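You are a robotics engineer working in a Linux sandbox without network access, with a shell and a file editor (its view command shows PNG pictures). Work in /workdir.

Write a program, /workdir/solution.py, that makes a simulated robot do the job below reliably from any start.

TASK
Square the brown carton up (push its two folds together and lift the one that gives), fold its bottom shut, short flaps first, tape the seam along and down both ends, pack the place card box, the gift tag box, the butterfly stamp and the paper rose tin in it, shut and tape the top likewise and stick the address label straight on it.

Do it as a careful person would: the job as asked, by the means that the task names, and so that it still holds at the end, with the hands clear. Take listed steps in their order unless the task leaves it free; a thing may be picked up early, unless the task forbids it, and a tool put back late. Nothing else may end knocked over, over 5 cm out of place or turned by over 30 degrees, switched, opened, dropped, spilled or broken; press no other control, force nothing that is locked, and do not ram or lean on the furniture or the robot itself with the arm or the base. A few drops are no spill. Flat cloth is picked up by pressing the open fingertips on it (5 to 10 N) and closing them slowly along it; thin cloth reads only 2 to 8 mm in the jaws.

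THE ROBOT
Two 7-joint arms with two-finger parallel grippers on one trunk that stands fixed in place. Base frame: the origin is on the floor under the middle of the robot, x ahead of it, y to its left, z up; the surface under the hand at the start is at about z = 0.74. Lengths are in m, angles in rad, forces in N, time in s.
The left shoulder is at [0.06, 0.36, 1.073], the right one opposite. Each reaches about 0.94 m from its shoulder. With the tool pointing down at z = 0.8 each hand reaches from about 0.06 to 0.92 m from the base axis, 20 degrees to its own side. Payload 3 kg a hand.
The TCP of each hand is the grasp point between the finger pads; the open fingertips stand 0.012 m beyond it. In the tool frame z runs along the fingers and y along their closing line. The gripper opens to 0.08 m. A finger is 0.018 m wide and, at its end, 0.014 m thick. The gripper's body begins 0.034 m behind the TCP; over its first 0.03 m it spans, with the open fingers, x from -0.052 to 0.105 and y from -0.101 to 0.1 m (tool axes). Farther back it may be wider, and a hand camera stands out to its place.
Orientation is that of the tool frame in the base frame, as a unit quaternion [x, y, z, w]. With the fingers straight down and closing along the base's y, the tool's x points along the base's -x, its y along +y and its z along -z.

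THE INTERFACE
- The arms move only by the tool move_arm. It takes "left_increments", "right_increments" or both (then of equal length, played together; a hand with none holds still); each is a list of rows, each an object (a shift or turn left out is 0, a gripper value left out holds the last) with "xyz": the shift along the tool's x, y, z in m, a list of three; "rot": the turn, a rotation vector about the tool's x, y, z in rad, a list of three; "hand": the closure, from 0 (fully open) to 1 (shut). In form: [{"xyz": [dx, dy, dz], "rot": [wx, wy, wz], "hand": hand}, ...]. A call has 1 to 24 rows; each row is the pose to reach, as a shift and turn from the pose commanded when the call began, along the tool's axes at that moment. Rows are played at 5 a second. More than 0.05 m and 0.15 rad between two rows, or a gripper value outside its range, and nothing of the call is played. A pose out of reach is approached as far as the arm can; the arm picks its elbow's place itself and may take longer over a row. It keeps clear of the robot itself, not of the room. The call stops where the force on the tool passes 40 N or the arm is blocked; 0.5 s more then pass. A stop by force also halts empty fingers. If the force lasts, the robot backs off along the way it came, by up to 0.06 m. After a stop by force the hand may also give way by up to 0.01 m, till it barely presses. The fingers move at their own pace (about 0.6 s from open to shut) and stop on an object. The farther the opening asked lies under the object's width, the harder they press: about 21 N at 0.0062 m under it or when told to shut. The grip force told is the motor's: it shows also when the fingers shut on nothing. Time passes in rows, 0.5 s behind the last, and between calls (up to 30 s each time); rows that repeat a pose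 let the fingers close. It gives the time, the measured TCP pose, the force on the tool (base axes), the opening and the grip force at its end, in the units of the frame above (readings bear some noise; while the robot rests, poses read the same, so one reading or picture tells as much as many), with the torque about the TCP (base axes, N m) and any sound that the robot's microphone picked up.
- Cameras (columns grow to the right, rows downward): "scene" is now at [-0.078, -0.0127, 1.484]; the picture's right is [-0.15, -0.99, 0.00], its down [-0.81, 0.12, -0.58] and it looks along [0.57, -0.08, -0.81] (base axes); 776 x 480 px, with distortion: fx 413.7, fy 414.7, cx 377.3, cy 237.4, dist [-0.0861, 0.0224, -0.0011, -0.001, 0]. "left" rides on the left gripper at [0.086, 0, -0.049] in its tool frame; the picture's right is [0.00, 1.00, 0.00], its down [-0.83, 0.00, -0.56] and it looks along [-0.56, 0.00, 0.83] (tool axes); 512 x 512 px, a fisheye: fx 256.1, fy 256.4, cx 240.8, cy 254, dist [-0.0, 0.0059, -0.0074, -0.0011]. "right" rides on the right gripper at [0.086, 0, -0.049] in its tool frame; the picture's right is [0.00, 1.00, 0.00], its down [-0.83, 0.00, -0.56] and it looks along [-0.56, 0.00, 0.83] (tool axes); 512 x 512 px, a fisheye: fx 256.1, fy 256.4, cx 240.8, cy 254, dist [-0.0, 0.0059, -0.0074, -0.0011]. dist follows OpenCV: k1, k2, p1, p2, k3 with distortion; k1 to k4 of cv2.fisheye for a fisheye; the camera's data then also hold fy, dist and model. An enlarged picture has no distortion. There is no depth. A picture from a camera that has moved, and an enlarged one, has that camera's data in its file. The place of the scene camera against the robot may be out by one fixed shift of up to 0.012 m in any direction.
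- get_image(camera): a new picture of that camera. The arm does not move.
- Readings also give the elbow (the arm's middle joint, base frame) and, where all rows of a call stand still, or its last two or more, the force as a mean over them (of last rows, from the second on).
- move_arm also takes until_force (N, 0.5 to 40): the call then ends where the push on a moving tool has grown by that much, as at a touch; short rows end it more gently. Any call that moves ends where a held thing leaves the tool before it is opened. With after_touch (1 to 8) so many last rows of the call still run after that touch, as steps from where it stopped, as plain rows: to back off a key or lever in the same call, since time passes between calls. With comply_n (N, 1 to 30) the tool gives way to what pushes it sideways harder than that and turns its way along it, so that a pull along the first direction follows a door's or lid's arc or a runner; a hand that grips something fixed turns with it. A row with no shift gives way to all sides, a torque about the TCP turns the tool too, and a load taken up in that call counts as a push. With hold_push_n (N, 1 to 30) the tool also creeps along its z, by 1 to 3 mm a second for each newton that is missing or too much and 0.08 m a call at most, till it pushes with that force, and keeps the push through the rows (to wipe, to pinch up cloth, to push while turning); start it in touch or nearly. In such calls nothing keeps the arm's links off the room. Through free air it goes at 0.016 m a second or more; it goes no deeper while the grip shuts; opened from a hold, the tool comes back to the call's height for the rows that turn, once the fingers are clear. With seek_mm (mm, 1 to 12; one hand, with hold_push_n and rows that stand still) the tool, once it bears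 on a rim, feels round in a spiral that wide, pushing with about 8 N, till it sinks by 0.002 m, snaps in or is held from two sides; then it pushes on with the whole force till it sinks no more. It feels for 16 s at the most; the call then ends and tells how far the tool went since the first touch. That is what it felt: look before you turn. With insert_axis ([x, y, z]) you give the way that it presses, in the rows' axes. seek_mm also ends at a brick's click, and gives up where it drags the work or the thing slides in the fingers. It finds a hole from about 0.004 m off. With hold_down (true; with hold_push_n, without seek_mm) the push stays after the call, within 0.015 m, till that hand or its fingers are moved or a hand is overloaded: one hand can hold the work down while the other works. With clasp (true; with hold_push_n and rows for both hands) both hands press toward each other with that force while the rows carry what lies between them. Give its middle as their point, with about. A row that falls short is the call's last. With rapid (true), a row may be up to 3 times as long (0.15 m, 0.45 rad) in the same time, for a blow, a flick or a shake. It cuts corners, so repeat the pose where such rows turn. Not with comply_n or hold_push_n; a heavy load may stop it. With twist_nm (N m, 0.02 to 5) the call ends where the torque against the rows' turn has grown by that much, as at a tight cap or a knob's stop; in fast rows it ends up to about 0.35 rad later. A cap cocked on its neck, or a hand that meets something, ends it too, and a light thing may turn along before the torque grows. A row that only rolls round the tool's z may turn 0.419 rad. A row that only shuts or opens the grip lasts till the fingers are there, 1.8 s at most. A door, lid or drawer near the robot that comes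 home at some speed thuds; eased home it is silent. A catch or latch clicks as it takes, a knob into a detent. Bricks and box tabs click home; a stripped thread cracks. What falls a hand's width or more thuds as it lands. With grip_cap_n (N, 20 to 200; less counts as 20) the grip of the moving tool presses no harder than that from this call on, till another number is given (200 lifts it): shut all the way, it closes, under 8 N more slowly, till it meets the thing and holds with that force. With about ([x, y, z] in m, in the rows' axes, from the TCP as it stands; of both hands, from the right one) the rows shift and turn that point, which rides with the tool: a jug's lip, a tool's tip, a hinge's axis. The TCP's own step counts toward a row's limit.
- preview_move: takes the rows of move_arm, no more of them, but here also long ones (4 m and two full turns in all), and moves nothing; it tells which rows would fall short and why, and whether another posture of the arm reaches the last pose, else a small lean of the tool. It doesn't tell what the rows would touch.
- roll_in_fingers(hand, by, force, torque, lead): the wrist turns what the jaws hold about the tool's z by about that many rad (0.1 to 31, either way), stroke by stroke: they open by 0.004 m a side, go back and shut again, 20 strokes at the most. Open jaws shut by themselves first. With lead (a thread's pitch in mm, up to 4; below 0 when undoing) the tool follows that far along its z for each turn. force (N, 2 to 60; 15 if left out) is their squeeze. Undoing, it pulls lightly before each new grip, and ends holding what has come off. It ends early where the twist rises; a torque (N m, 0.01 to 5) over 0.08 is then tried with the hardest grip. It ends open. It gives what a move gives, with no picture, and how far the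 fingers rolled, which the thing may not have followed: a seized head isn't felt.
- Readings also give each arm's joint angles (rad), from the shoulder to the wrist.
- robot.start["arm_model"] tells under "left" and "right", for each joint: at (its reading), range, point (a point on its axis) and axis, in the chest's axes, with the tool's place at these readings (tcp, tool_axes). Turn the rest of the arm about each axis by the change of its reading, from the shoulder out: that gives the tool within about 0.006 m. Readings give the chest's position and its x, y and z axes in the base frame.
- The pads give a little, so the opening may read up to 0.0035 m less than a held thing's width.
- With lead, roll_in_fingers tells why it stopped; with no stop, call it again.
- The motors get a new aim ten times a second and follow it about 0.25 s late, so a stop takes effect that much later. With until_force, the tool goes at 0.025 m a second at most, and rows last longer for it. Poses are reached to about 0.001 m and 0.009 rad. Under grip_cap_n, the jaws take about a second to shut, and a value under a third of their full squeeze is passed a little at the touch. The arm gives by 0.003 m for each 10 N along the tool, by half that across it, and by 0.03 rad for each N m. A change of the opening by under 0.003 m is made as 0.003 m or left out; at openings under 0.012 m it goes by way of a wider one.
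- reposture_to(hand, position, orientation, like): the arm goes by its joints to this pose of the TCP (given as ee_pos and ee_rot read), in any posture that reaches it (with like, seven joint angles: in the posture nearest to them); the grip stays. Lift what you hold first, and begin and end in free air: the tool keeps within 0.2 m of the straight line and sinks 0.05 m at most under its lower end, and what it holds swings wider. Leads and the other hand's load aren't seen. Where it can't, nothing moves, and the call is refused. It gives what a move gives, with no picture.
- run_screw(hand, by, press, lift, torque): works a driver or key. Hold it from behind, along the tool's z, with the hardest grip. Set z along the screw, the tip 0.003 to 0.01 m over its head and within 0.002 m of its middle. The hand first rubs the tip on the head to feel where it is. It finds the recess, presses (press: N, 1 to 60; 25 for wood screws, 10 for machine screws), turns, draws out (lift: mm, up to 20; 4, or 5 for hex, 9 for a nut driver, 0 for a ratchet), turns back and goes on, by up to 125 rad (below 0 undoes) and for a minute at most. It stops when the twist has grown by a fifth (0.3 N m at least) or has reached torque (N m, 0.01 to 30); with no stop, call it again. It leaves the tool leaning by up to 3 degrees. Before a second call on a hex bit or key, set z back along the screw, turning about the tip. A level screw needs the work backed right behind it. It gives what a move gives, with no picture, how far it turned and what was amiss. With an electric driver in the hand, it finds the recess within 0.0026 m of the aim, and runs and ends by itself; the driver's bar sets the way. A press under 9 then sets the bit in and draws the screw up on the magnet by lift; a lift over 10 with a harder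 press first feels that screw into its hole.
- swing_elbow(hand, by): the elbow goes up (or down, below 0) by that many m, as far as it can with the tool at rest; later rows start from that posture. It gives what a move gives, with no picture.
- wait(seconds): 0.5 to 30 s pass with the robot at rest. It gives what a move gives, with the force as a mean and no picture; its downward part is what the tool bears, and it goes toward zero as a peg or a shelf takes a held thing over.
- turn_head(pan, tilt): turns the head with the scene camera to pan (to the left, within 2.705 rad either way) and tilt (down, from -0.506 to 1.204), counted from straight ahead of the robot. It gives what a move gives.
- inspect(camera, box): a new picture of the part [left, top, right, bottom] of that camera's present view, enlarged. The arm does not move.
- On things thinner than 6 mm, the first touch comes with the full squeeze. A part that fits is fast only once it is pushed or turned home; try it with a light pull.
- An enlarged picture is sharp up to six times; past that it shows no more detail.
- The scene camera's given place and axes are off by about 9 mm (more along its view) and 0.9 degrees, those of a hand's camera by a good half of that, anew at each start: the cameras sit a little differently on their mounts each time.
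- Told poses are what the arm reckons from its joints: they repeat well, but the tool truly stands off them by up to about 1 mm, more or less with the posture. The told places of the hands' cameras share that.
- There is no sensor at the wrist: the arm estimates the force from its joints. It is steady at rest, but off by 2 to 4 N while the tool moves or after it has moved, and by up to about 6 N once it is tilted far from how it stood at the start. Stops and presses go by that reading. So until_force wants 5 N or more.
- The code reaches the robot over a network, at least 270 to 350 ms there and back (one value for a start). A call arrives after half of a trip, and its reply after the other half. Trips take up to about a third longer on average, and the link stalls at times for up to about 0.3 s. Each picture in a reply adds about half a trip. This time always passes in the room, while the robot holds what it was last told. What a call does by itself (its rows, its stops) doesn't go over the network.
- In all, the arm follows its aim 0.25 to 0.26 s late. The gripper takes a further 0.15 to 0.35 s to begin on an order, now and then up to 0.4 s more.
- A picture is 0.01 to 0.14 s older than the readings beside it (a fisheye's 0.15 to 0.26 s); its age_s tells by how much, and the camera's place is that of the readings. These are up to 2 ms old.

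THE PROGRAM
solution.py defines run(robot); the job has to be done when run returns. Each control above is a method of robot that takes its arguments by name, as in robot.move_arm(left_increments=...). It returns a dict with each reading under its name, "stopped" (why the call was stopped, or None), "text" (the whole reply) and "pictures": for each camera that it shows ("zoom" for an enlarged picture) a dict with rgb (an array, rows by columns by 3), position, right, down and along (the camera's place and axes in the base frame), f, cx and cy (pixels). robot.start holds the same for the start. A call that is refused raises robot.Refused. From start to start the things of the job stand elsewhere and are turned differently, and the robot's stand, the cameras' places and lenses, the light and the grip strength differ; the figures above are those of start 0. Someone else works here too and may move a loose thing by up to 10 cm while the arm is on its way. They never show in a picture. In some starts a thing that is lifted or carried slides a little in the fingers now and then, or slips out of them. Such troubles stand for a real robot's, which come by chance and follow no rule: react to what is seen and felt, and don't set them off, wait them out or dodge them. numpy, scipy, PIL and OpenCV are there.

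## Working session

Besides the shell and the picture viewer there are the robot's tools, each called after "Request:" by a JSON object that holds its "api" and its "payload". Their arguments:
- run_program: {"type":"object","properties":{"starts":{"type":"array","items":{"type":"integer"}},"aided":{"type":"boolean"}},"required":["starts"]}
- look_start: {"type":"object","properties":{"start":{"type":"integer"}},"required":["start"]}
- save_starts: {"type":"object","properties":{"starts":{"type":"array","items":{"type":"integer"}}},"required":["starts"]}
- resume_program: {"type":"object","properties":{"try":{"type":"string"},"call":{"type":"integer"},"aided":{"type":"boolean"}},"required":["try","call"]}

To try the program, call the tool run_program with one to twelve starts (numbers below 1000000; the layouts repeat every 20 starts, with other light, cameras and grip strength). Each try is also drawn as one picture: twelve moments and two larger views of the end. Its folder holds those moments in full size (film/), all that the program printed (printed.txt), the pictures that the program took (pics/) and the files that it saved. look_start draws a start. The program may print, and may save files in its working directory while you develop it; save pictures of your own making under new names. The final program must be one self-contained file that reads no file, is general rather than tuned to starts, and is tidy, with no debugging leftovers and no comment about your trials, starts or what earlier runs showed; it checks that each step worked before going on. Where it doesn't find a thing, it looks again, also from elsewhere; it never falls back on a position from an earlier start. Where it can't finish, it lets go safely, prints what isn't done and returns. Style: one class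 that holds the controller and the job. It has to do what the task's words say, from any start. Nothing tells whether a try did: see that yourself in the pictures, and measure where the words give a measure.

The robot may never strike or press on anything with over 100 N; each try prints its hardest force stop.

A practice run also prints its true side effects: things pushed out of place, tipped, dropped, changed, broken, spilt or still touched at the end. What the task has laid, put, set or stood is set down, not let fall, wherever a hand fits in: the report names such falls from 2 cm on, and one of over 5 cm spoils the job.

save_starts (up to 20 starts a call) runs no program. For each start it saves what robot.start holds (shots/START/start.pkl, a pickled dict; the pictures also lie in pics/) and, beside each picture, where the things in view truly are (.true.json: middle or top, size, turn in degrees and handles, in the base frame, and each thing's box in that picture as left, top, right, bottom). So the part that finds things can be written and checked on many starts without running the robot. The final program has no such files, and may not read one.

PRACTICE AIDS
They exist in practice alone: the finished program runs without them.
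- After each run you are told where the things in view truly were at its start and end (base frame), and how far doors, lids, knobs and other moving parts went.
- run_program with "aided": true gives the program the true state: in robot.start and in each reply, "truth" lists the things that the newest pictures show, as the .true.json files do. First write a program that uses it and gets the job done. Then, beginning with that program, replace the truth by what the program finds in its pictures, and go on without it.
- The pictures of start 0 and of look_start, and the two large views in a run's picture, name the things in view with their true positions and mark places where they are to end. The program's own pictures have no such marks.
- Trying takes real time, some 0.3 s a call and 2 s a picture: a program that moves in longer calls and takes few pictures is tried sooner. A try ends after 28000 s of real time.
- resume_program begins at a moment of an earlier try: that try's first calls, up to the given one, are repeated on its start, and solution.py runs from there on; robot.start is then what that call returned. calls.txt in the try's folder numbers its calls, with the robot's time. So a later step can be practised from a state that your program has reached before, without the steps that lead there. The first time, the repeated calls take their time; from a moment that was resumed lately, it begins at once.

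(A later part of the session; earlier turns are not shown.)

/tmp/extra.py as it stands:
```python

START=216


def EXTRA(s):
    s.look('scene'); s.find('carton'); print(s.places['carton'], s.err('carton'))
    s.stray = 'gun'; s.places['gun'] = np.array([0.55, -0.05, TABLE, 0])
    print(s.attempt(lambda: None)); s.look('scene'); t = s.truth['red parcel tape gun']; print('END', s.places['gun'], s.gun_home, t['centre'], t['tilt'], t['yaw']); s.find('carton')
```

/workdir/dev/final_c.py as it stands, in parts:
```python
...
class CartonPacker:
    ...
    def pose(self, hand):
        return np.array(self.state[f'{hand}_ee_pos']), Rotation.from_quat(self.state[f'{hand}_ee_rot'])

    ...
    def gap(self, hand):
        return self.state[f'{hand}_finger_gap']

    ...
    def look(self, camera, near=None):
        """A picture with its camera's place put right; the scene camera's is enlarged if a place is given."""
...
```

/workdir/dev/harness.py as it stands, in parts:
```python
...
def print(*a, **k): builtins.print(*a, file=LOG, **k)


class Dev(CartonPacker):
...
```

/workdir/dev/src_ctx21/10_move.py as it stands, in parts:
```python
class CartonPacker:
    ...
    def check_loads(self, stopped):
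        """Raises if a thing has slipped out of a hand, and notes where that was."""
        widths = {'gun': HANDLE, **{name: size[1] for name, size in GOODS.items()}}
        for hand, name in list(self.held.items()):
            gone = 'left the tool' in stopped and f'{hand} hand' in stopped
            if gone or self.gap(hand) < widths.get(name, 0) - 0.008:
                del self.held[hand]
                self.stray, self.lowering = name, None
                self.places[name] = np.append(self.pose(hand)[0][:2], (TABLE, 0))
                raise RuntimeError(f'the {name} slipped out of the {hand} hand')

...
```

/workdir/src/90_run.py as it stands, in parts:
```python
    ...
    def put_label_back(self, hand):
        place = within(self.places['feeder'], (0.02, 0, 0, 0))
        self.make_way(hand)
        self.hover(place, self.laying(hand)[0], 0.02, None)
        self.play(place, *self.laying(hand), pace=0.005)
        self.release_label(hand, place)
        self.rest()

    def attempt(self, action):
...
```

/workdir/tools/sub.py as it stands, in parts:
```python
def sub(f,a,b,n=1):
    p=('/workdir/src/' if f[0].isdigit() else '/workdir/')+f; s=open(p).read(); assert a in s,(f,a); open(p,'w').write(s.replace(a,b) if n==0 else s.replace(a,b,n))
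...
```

```bash
cd /workdir; cat > dev/x45.py <<'E'

_grip = Dev.grip
def grip(self, hand, gap, **k):
    if sys._getframe(1).f_code.co_name == 'peel_label' and not getattr(Dev, 'did', 0):
        Dev.did = 1; raise RuntimeError('injected')
    return _grip(self, hand, gap, **k)
Dev.grip = grip
def rel(s, tag):
    s.look('scene'); t = s.truth['address label']
    for h in s.held:
        p, R = s.pose(h); print(tag, h, 'label in hand', np.round(R.inv().apply(np.array(t['centre']) - p) * 1e3), 'gap', s.gap(h), t['yaw'], t['tilt']); s.look(h)
    print(tag, t['centre'], s.held)
def EXTRA(s):
    print('take', s.attempt(s.take_label)); rel(s, 'A')
    hand = next(iter(s.held)); s.put_label_back(hand); rel(s, 'B')
E
python3 tools/build.py 0 1 -x dev/x45.py
```

```text
(no output)
```

Request:
{"api": "run_program", "payload": {"starts": [280,279,270], "aided": true}}

```text
start 280: the program ran to its end; ended at 56 s after 31 calls; force stops 0; side effects: none; picture: runs/132_start280/film.png
truly, at the start (base frame, m): brown carton middle [0.365, 0.015, 0.742], turned -88.0 degrees; place card box middle [0.489, 0.374, 0.762], turned -8.0 degrees; brown carton inside top [0.32, 0.013, 0.818], turned -88.0 degrees; gift tag box middle [0.582, 0.364, 0.76], turned -8.0 degrees; butterfly stamp middle [0.471, 0.243, 0.759], turned -3.0 degrees; paper rose tin middle [0.564, 0.23, 0.762], turned -8.0 degrees; address label middle [0.439, -0.511, 0.815], turned -108.0 degrees; carton leaflet middle [0.714, -0.14, 0.873], turned -89.0 degrees; brown carton back top flap middle [0.458, -0.133, 0.751], turned to 0.0 degrees (shut 90.0, open 0.0); brown carton front top flap middle [0.453, 0.017, 0.742], turned to 0.0 degrees (shut 90.0, open 0.0);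 order board middle [0.527, 0.306, 0.743], turned -8.0 degrees; brown carton back wall middle [0.369, -0.135, 0.751], turned to 178.0 degrees (shut 90.0, open 0.0); brown carton left top flap middle [0.448, 0.052, 0.748], turned to 0.0 degrees (shut 90.0, open 0.0); red parcel tape gun middle [0.403, -0.317, 0.769], turned 3.0 degrees; brown carton left wall middle [0.363, 0.05, 0.748], turned to 2.0 degrees (shut 90.0, open 0.0); brown carton back bottom flap middle [0.28, -0.138, 0.751], turned to 0.0 degrees (shut 90.0, open 0.0)
truly, at the end (base frame, m): brown carton middle [0.365, 0.015, 0.742], turned -88.0 degrees; place card box middle [0.489, 0.374, 0.762], turned -8.0 degrees; brown carton inside top [0.32, 0.013, 0.818], turned -88.0 degrees; gift tag box middle [0.582, 0.364, 0.76], turned -8.0 degrees; butterfly stamp middle [0.471, 0.243, 0.759], turned -3.0 degrees; paper rose tin middle [0.564, 0.23, 0.762], turned -8.0 degrees; address label middle [0.44, -0.512, 0.815], turned -108.0 degrees; label feeder middle [0.464, -0.519, 0.777], turned -108.0 degrees; order board middle [0.527, 0.306, 0.743], turned -8.0 degrees; red parcel tape gun middle [0.403, -0.317, 0.769], turned 3.0 degrees; carton leaflet middle [0.714, -0.14, 0.873], turned -89.0 degrees; brown carton right top flap middle [0.455, -0.168, 0.744], turned to -0.0 degrees (shut 90.0, open 0.0); brown carton back top flap middle [0.458, -0.133, 0.751], turned to 0.0 degrees (shut 90.0, open 0.0)
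truly, parts that move: brown carton back top flap turns from 90 (shut) to 0 (open) degrees: 0 at the start, 0 to 0 on the way, 0 at the end; brown carton front top flap turns from 90 (shut) to 0 (open) degrees: 0 at the start, 0 to 0 on the way, 0 at the end; brown carton back wall turns from 90 (shut) to 0 (open) degrees: 178 at the start, 178 to 178 on the way, 178 at the end; brown carton left top flap turns from 90 (shut) to 0 (open) degrees: 0 at the start, 0 to 0 on the way, 0 at the end; brown carton left wall turns from 90 (shut) to 0 (open) degrees: 2 at the start, 2 to 2 on the way, 2 at the end; brown carton back bottom flap turns from 90 (shut) to 0 (open) degrees: 0 at the start, 0 to 0 on the way, 0 at the end; brown carton right top flap turns from 90 (shut) to 0 (open) degrees: -0 at the start, -0 to -0 on the way, -0 at the end; brown carton right wall turns from 90 (shut) to 0 (open) degrees: 2 at the start, 2 to 2 on the way, 2 at the end

start 279: the program ran to its end; ended at 81 s after 42 calls; force stops 0; side effects: none; picture: runs/132_start279/film.png
truly, at the start (base frame, m): brown carton middle [0.356, 0.149, 0.742], turned -85.0 degrees; place card box middle [0.442, 0.388, 0.762], turned 100.0 degrees; brown carton inside top [0.312, 0.146, 0.818], turned -85.0 degrees; gift tag box middle [0.423, 0.48, 0.76], turned 100.0 degrees; butterfly stamp middle [0.572, 0.41, 0.759], turned 105.0 degrees; paper rose tin middle [0.556, 0.502, 0.762], turned 100.0 degrees; address label middle [0.468, -0.418, 0.815], turned -94.0 degrees; brown carton back top flap middle [0.457, 0.008, 0.751], turned to 0.0 degrees (shut 90.0, open 0.0); brown carton back wall middle [0.369, 0.0, 0.751], turned to 178.0 degrees (shut 90.0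, open 0.0); brown carton front top flap middle [0.445, 0.157, 0.742], turned to 0.0 degrees (shut 90.0, open 0.0); carton leaflet middle [0.722, 0.074, 0.873], turned -83.0 degrees; brown carton left top flap middle [0.438, 0.192, 0.748], turned to 0.0 degrees (shut 90.0, open 0.0); order board middle [0.495, 0.444, 0.743], turned 100.0 degrees; brown carton left wall middle [0.353, 0.184, 0.748], turned to 2.0 degrees (shut 90.0, open 0.0); brown carton back bottom flap middle [0.28, -0.008, 0.751], turned to 0.0 degrees (shut 90.0, open 0.0); brown carton front bottom flap middle [0.268, 0.142, 0.742], turned to 0.0 degrees (shut 90.0, open 0.0)
truly, at the end (base frame, m): brown carton middle [0.356, 0.149, 0.742], turned -85.0 degrees; place card box middle [0.442, 0.388, 0.762], turned 100.0 degrees; brown carton inside top [0.312, 0.146, 0.818], turned -85.0 degrees; gift tag box middle [0.423, 0.48, 0.76], turned 100.0 degrees; butterfly stamp middle [0.572, 0.41, 0.759], turned 105.0 degrees; paper rose tin middle [0.556, 0.502, 0.762], turned 100.0 degrees; address label middle [0.496, -0.418, 0.815], turned -95.0 degrees; label feeder middle [0.494, -0.42, 0.777], turned -94.0 degrees; order board middle [0.495, 0.444, 0.743], turned 100.0 degrees; red parcel tape gun middle [0.402, -0.231, 0.769], turned 0.0 degrees; brown carton left top flap middle [0.438, 0.192, 0.748], turned to 0.0 degrees (shut 90.0, open 0.0); carton leaflet middle [0.722, 0.074, 0.873], turned -83.0 degrees; tea towel middle [0.695, -0.686, 0.756], its own corners [[0.67, -0.613, 0.741], [0.567, -0.709, 0.741], [0.812, -0.739, 0.744], [0.743, -0.571, 0.742]], 28% lying open; brown carton front top flap middle [0.445, 0.157, 0.742], turned to 0.0 degrees (shut 90.0, open 0.0)
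truly, parts that move: brown carton back top flap turns from 90 (shut) to 0 (open) degrees: 0 at the start, 0 to 0 on the way, 0 at the end; brown carton back wall turns from 90 (shut) to 0 (open) degrees: 178 at the start, 178 to 178 on the way, 178 at the end; brown carton front top flap turns from 90 (shut) to 0 (open) degrees: 0 at the start, 0 to 0 on the way, 0 at the end; brown carton left top flap turns from 90 (shut) to 0 (open) degrees: 0 at the start, 0 to 0 on the way, 0 at the end; brown carton left wall turns from 90 (shut) to 0 (open) degrees: 2 at the start, 2 to 2 on the way, 2 at the end; brown carton back bottom flap turns from 90 (shut) to 0 (open) degrees: 0 at the start, 0 to 0 on the way, 0 at the end; brown carton front bottom flap turns from 90 (shut) to 0 (open) degrees: 0 at the start, 0 to 0 on the way, 0 at the end; brown carton right wall turns from 90 (shut) to 0 (open) degrees: 2 at the start, 2 to 2 on the way, 2 at the end

start 270: the program ran to its end; ended at 103 s after 48 calls; force stops 0; side effects: none; picture: runs/132_start270/film.png
truly, at the start (base frame, m): brown carton middle [0.439, 0.207, 0.742], turned -79.0 degrees; place card box middle [0.638, 0.53, 0.762], turned -140.0 degrees; brown carton inside top [0.395, 0.198, 0.818], turned -79.0 degrees; gift tag box middle [0.568, 0.467, 0.76], turned -140.0 degrees; butterfly stamp middle [0.553, 0.631, 0.759], turned -135.0 degrees; paper rose tin middle [0.481, 0.571, 0.762], turned -140.0 degrees; address label middle [0.406, -0.306, 0.815], turned -82.0 degrees; brown carton back top flap middle [0.555, 0.078, 0.751], turned to -0.0 degrees (shut 90.0, open 0.0); brown carton back wall middle [0.468, 0.06, 0.751], turned to 178.0 degrees (shut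 90.0, open 0.0); carton leaflet middle [0.705, 0.156, 0.873], turned -89.0 degrees; red parcel tape gun middle [0.414, -0.124, 0.769], turned -12.0 degrees; brown carton back bottom flap middle [0.381, 0.043, 0.751], turned to 0.0 degrees (shut 90.0, open 0.0); brown carton left wall middle [0.432, 0.242, 0.748], turned to 2.0 degrees (shut 90.0, open 0.0); brown carton left bottom flap middle [0.348, 0.225, 0.748], turned to 0.0 degrees (shut 90.0, open 0.0); brown carton front top flap middle [0.526, 0.225, 0.742], turned to 0.0 degrees (shut 90.0, open 0.0); brown carton left top flap middle [0.515, 0.258, 0.748], turned to 0.0 degrees (shut 90.0, open 0.0)
truly, at the end (base frame, m): brown carton middle [0.439, 0.207, 0.742], turned -79.0 degrees; place card box middle [0.638, 0.53, 0.762], turned -140.0 degrees; brown carton inside top [0.395, 0.198, 0.818], turned -79.0 degrees; gift tag box middle [0.568, 0.467, 0.76], turned -140.0 degrees; butterfly stamp middle [0.553, 0.631, 0.759], turned -135.0 degrees; paper rose tin middle [0.481, 0.571, 0.762], turned -140.0 degrees; address label middle [0.433, -0.299, 0.815], turned -81.0 degrees; label feeder middle [0.432, -0.302, 0.777], turned -82.0 degrees; carton leaflet middle [0.705, 0.156, 0.873], turned -89.0 degrees; order board middle [0.562, 0.547, 0.743], turned -140.0 degrees; brown carton left top flap middle [0.515, 0.258, 0.748], turned to 0.0 degrees (shut 90.0, open 0.0); tea towel middle [0.695, -0.585, 0.756], its own corners [[0.67, -0.513, 0.741], [0.567, -0.609, 0.741], [0.812, -0.639, 0.744], [0.743, -0.47, 0.742]], 28% lying open; brown carton front top flap middle [0.526, 0.225, 0.742], turned to 0.0 degrees (shut 90.0, open 0.0); brown carton left wall middle [0.432, 0.242, 0.748], turned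 to 2.0 degrees (shut 90.0, open 0.0); red parcel tape gun middle [0.414, -0.124, 0.769], turned -12.0 degrees
truly, parts that move: brown carton back top flap turns from 90 (shut) to 0 (open) degrees: -0 at the start, -0 to -0 on the way, -0 at the end; brown carton back wall turns from 90 (shut) to 0 (open) degrees: 178 at the start, 178 to 178 on the way, 178 at the end; brown carton back bottom flap turns from 90 (shut) to 0 (open) degrees: 0 at the start, 0 to 0 on the way, 0 at the end; brown carton left wall turns from 90 (shut) to 0 (open) degrees: 2 at the start, 2 to 2 on the way, 2 at the end; brown carton left bottom flap turns from 90 (shut) to 0 (open) degrees: 0 at the start, 0 to 0 on the way, 0 at the end; brown carton front top flap turns from 90 (shut) to 0 (open) degrees: 0 at the start, 0 to 0 on the way, 0 at the end; brown carton left top flap turns from 90 (shut) to 0 (open) degrees: 0 at the start, 0 to 0 on the way, 0 at the end; brown carton right bottom flap turns from 90 (shut) to 0 (open) degrees: -0 at the start, -0 to -0 on the way, -0 at the end
```

```bash
cd /workdir; for d in runs/132_*; do echo $d; cut -c1-200 $d/log.txt; done
```

```text
runs/132_start270
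== 1 find the things: call 20 t 33   wall -0.71
TROUBLE at call 26 t 50 ['take_label:1694', 'peel_label:1686', 'grip:1983']
TROUBLE left [ 0.366 -0.312  0.842] [-1.8 -1.6 -2.9] [ 0.28  1.22  1.13  1.74 -2.17  1.   -2.39]
TROUBLE right [ 0.7   -0.499  1.17 ] [-3.1  0.7 -0.1] [-1.1   0.68  1.32  1.36 -0.65  1.59  0.14]
Trouble: injected.
take True
A left label in hand [-30.  -1.  49.] gap 0.0003 180.0 90
A [0.63, 0.399, 1.031] {'left': 'label'}
B [0.433, -0.299, 0.815] {}
PEAK MB 143 cpu 5
runs/132_start279
== 1 find the things: call 19 t 31   wall -0.82
TROUBLE at call 24 t 44 ['take_label:1694', 'peel_label:1686', 'grip:1983']
TROUBLE left [0.601 0.4   1.08 ] [-0.5 -1.5  1.3] [-1.58  0.54  1.69  2.04 -0.57  1.23  0.34]
TROUBLE right [ 0.426 -0.417  0.84 ] [0.1 0.3 1.1] [-0.13  0.03  0.09  2.82 -2.04  0.61  0.57]
Trouble: injected.
take True
A right label in hand [-27.   0.  45.] gap 0.0004 -180.0 90
A [0.627, -0.4, 1.036] {'right': 'label'}
B [0.496, -0.418, 0.815] {}
PEAK MB 145 cpu 5
runs/132_start280
== 1 find the things: call 19 t 31   wall -0.92
  #24 STOP stopped in row 5 (right hand): the held thing left the tool; the commanded pose is now the measured one ['take_label', 'peel_label', 'play', 'move']
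TROUBLE at call 24 t 44 ['take_label:1694', 'peel_label:1685', 'play:1016', 'move:365', 'check_loads:385']
TROUBLE left [0.6   0.401 1.079] [ 1.7 -1.1 -0.2] [-1.58  0.55  1.69  2.04 -0.58  1.24  0.35]
TROUBLE right [ 0.397 -0.497  0.835] [ 1.3 -0.4  2. ] [-0.36  0.04  0.1   2.82 -2.    0.63  0.58]
Trouble: the label slipped out of the right hand.
FAILED at call 30 KeyError('carton') ['EXTRA:1992', 'attempt:1792', 'find_stray:714', 'shows_outside:1622']
left [0.6   0.4   1.079] [ 1.8 -0.7 -0.2] [-1.58  0.54  1.69  2.04 -0.58  1.24  0.34]
right [ 0.6  -0.4   1.08] [0.7 0.1 1.3] [-1.58  0.57  1.7   2.04 -0.6   1.24  0.35]
PEAK MB 146 cpu 5
```

```bash
cd /workdir; python3 - <<'E'
exec(open('/workdir/tools/sub.py').read())
sub('10_move.py','''        """Raises if a thing has slipped out of a hand, and notes where that was."""''','''        """Raises if the gun or one of the goods has slipped out of a hand, and notes where that was."""''')
sub('10_move.py',"if gone or self.gap(hand) < widths.get(name, 0) - 0.008:","if name in widths and (gone or self.gap(hand) < widths[name] - 0.008):")
E
python3 tools/build.py final; awk 'length>120{print FILENAME": "FNR}' solution.py; sed -n '/def find_stray/,/^    def [a-z_]*(self.*):$/p' src/22_find.py; cat src/60_pack.py
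```

```text
    def find_stray(self):
        """Finds what has slipped out of a hand and puts it right, so that it can be gripped again."""
        if self.stray == 'gun':
            self.right_gun(self.fallen_gun())
        elif self.shows_outside():
            self.lay_flat()
        elif self.room(UNDERFOOT, self.places[self.stray][None], ['open carton'])[0] < 0.01:
            del self.places[self.stray]  # it slipped over the carton and has dropped in
        else:
            raise RuntimeError(f'the {self.stray} is not to be seen')
        self.stray = None

    def calibrate_hand(self, hand, earlier):
    # ------------------------------------------------------------------ the goods

    def grasps(self, name, cartons):
        """The ways round in which a thing can be gripped, and their merits with the open carton at each of the places.

        What counts is room for the hand, reach, and little turning on the way to the carton."""
        (length, width, _), place, steps, merits = GOODS[name], self.places[name], [], []
        for yaw in range(0, 360, 180 if length > width else 90 if SEARCH[name][0] else 15):
            steps.append(placed(np.array([0, 0, 0, yaw]), self.at_goods(name)))
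            step = placed(place, steps[-1])
            hand = self.swept([step, backed(step, 0.04)])
            room = np.minimum(self.room_left('open carton', cartons, hand),
                              self.room(hand, np.zeros((1, 4)), ['leaflet']))
            stretch = max(np.linalg.norm(wrist('left', step['left'])) - 0.76, 0)
            merits.append(np.minimum(room, 0.02) - abs(wrap(place[3] + yaw - 165)) / 20000 - stretch)
        return steps, np.array(merits)

    def best_grasp(self, name):
        """The best way round as things lie now, when the fingers also have to get down between the goods."""
        steps, merits = self.grasps(name, self.places['carton'][None])
        place, others = self.places[name][None], self.around_carton() - {name, 'board'}
        rooms = [self.room_to_grip(step, GOODS[name][1] + SPARE, place, others) for step in steps]
        return steps[np.argmax(merits + 3 * np.minimum(rooms, 0))]

    def overlook(self, name):
        """A picture from above a thing, in which the goods that are still to be packed are found anew."""
        self.hover(np.zeros(4), self.view('left', name), 0, 0.08)
        picture = self.look('left')
        for other in GOODS.keys() & self.places.keys() - {self.stray}:
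            self.see(other, picture, shown=1.5)
        return picture

    def take(self, name):
        """Grips a thing and lifts it. The more often that fails, the more room is made around it."""
        for failures in range(6):
            step, width = self.best_grasp(name), GOODS[name][1]
            if (self.grippable(name, step, width + SPARE * (1 + failures / 2), 'open carton')
                    and self.grasp(name, step, width, spare=SPARE)):
                self.held['left'] = name
                return self.shift(['left'], 0.04 * Z, pace=0.01)
            self.overlook(name)
        raise RuntimeError(f'the {name} could not be gripped')

    def set_down(self, step):
        """Lowers what the left hand carries until it stands, at about this step, and lets go."""
        self.move(shifted(step, 0.025 * Z), pace=0.015)
        self.move(shifted(step, -0.002 * Z), pace=0.002, until_force=6)
        self.grip('left', GOODS[self.held.pop('left')][1] + 0.012)
        self.shift(['left'], 0.03 * Z, pace=0.01)
        self.rise(['left'])

    def pack(self, name):
        if name in self.places:
            _, _, x, z = STOWAGE[name]
            stowed = placed(np.array([x, 0, z, 180]), self.at_goods(name))
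            self.take(name)
            self.set_down(placed(self.approach('carton', stowed, 0.2 - z, None), stowed))
            del self.places[name]

    def shows_outside(self):
        """Whether the stray thing shows on the table around where it slipped, from afar or from above."""
        slip, carton = self.places[self.stray], self.places['carton']
        for camera in ('scene', 'left'):
            if camera == 'left':
                beside = max((slip - carton)[:3] @ heading(carton[3] + 90), END + 0.03)
                self.hover(carton, {'left': (np.array([0.03, beside, 0.3]), DOWN)}, 0, 0.08)
            _, score = self.lie(self.look(camera), 0.25, 0.008)
            room = self.room(UNDERFOOT, self.places[self.stray][None], ['carton', 'leaflet', 'table edge'])[0]
            if score > 0.4 and room > 0:
                return True
            self.places[self.stray] = slip
        return False

    def topple(self, name, failures):
        """Grips a thing that stands on its edge, leans it past its balance to the side with more room, and lets go."""
        def leant(angle):
            pivot, spin = np.sign(angle) * width / 2 * Y, turn(X, -angle)
            return {'left': (pivot + spin.apply((height - 0.003) * Z - pivot) + 0.003 * Z, spin * attitude)}

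        (_, height, width), place = GOODS[self.stray], self.places[name]
        attitude = frame(-Z, -np.copysign(1, heading(place[3])[0]) * X)
        others = {*self.around_carton(), 'carton'} - {self.stray, 'board'}
        angle = max((-42, 42), key=lambda angle: self.room(self.swept([leant(angle)]), place[None], others)[0])
        if (self.grippable(name, leant(0), width + SPARE * (1 + failures), 'open carton')
                and self.grasp(name, leant(0), width, [placed(place, leant(angle))], SPARE, 0.02)):
            leaning_over = [leant(share * angle) for share in (0.25, 0.5, 0.75, 1)]
            self.play(self.places[name], *leaning_over, pace=0.004, until_force=12)
            self.grip('left', width + 0.025)
            self.move(backed({'left': self.aim['left']}, 0.05), pace=0.01)
        self.rest(['left'])

    def lay_flat(self):
        """Looks from above at the stray thing, and topples it if it has landed on its edge."""
        for failures in range(6):
            name, _ = self.lie(self.overlook(self.stray), 0.07, 0.006)
            if name == self.stray:
                return
            self.topple(name, failures)
        raise RuntimeError(f'the {self.stray} does not lie flat')

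    def put_back(self, name):
        place, step = self.places[name], self.best_grasp(name)
        self.hover(place, step, 0.06, None)
        self.set_down(placed(place, step))
```

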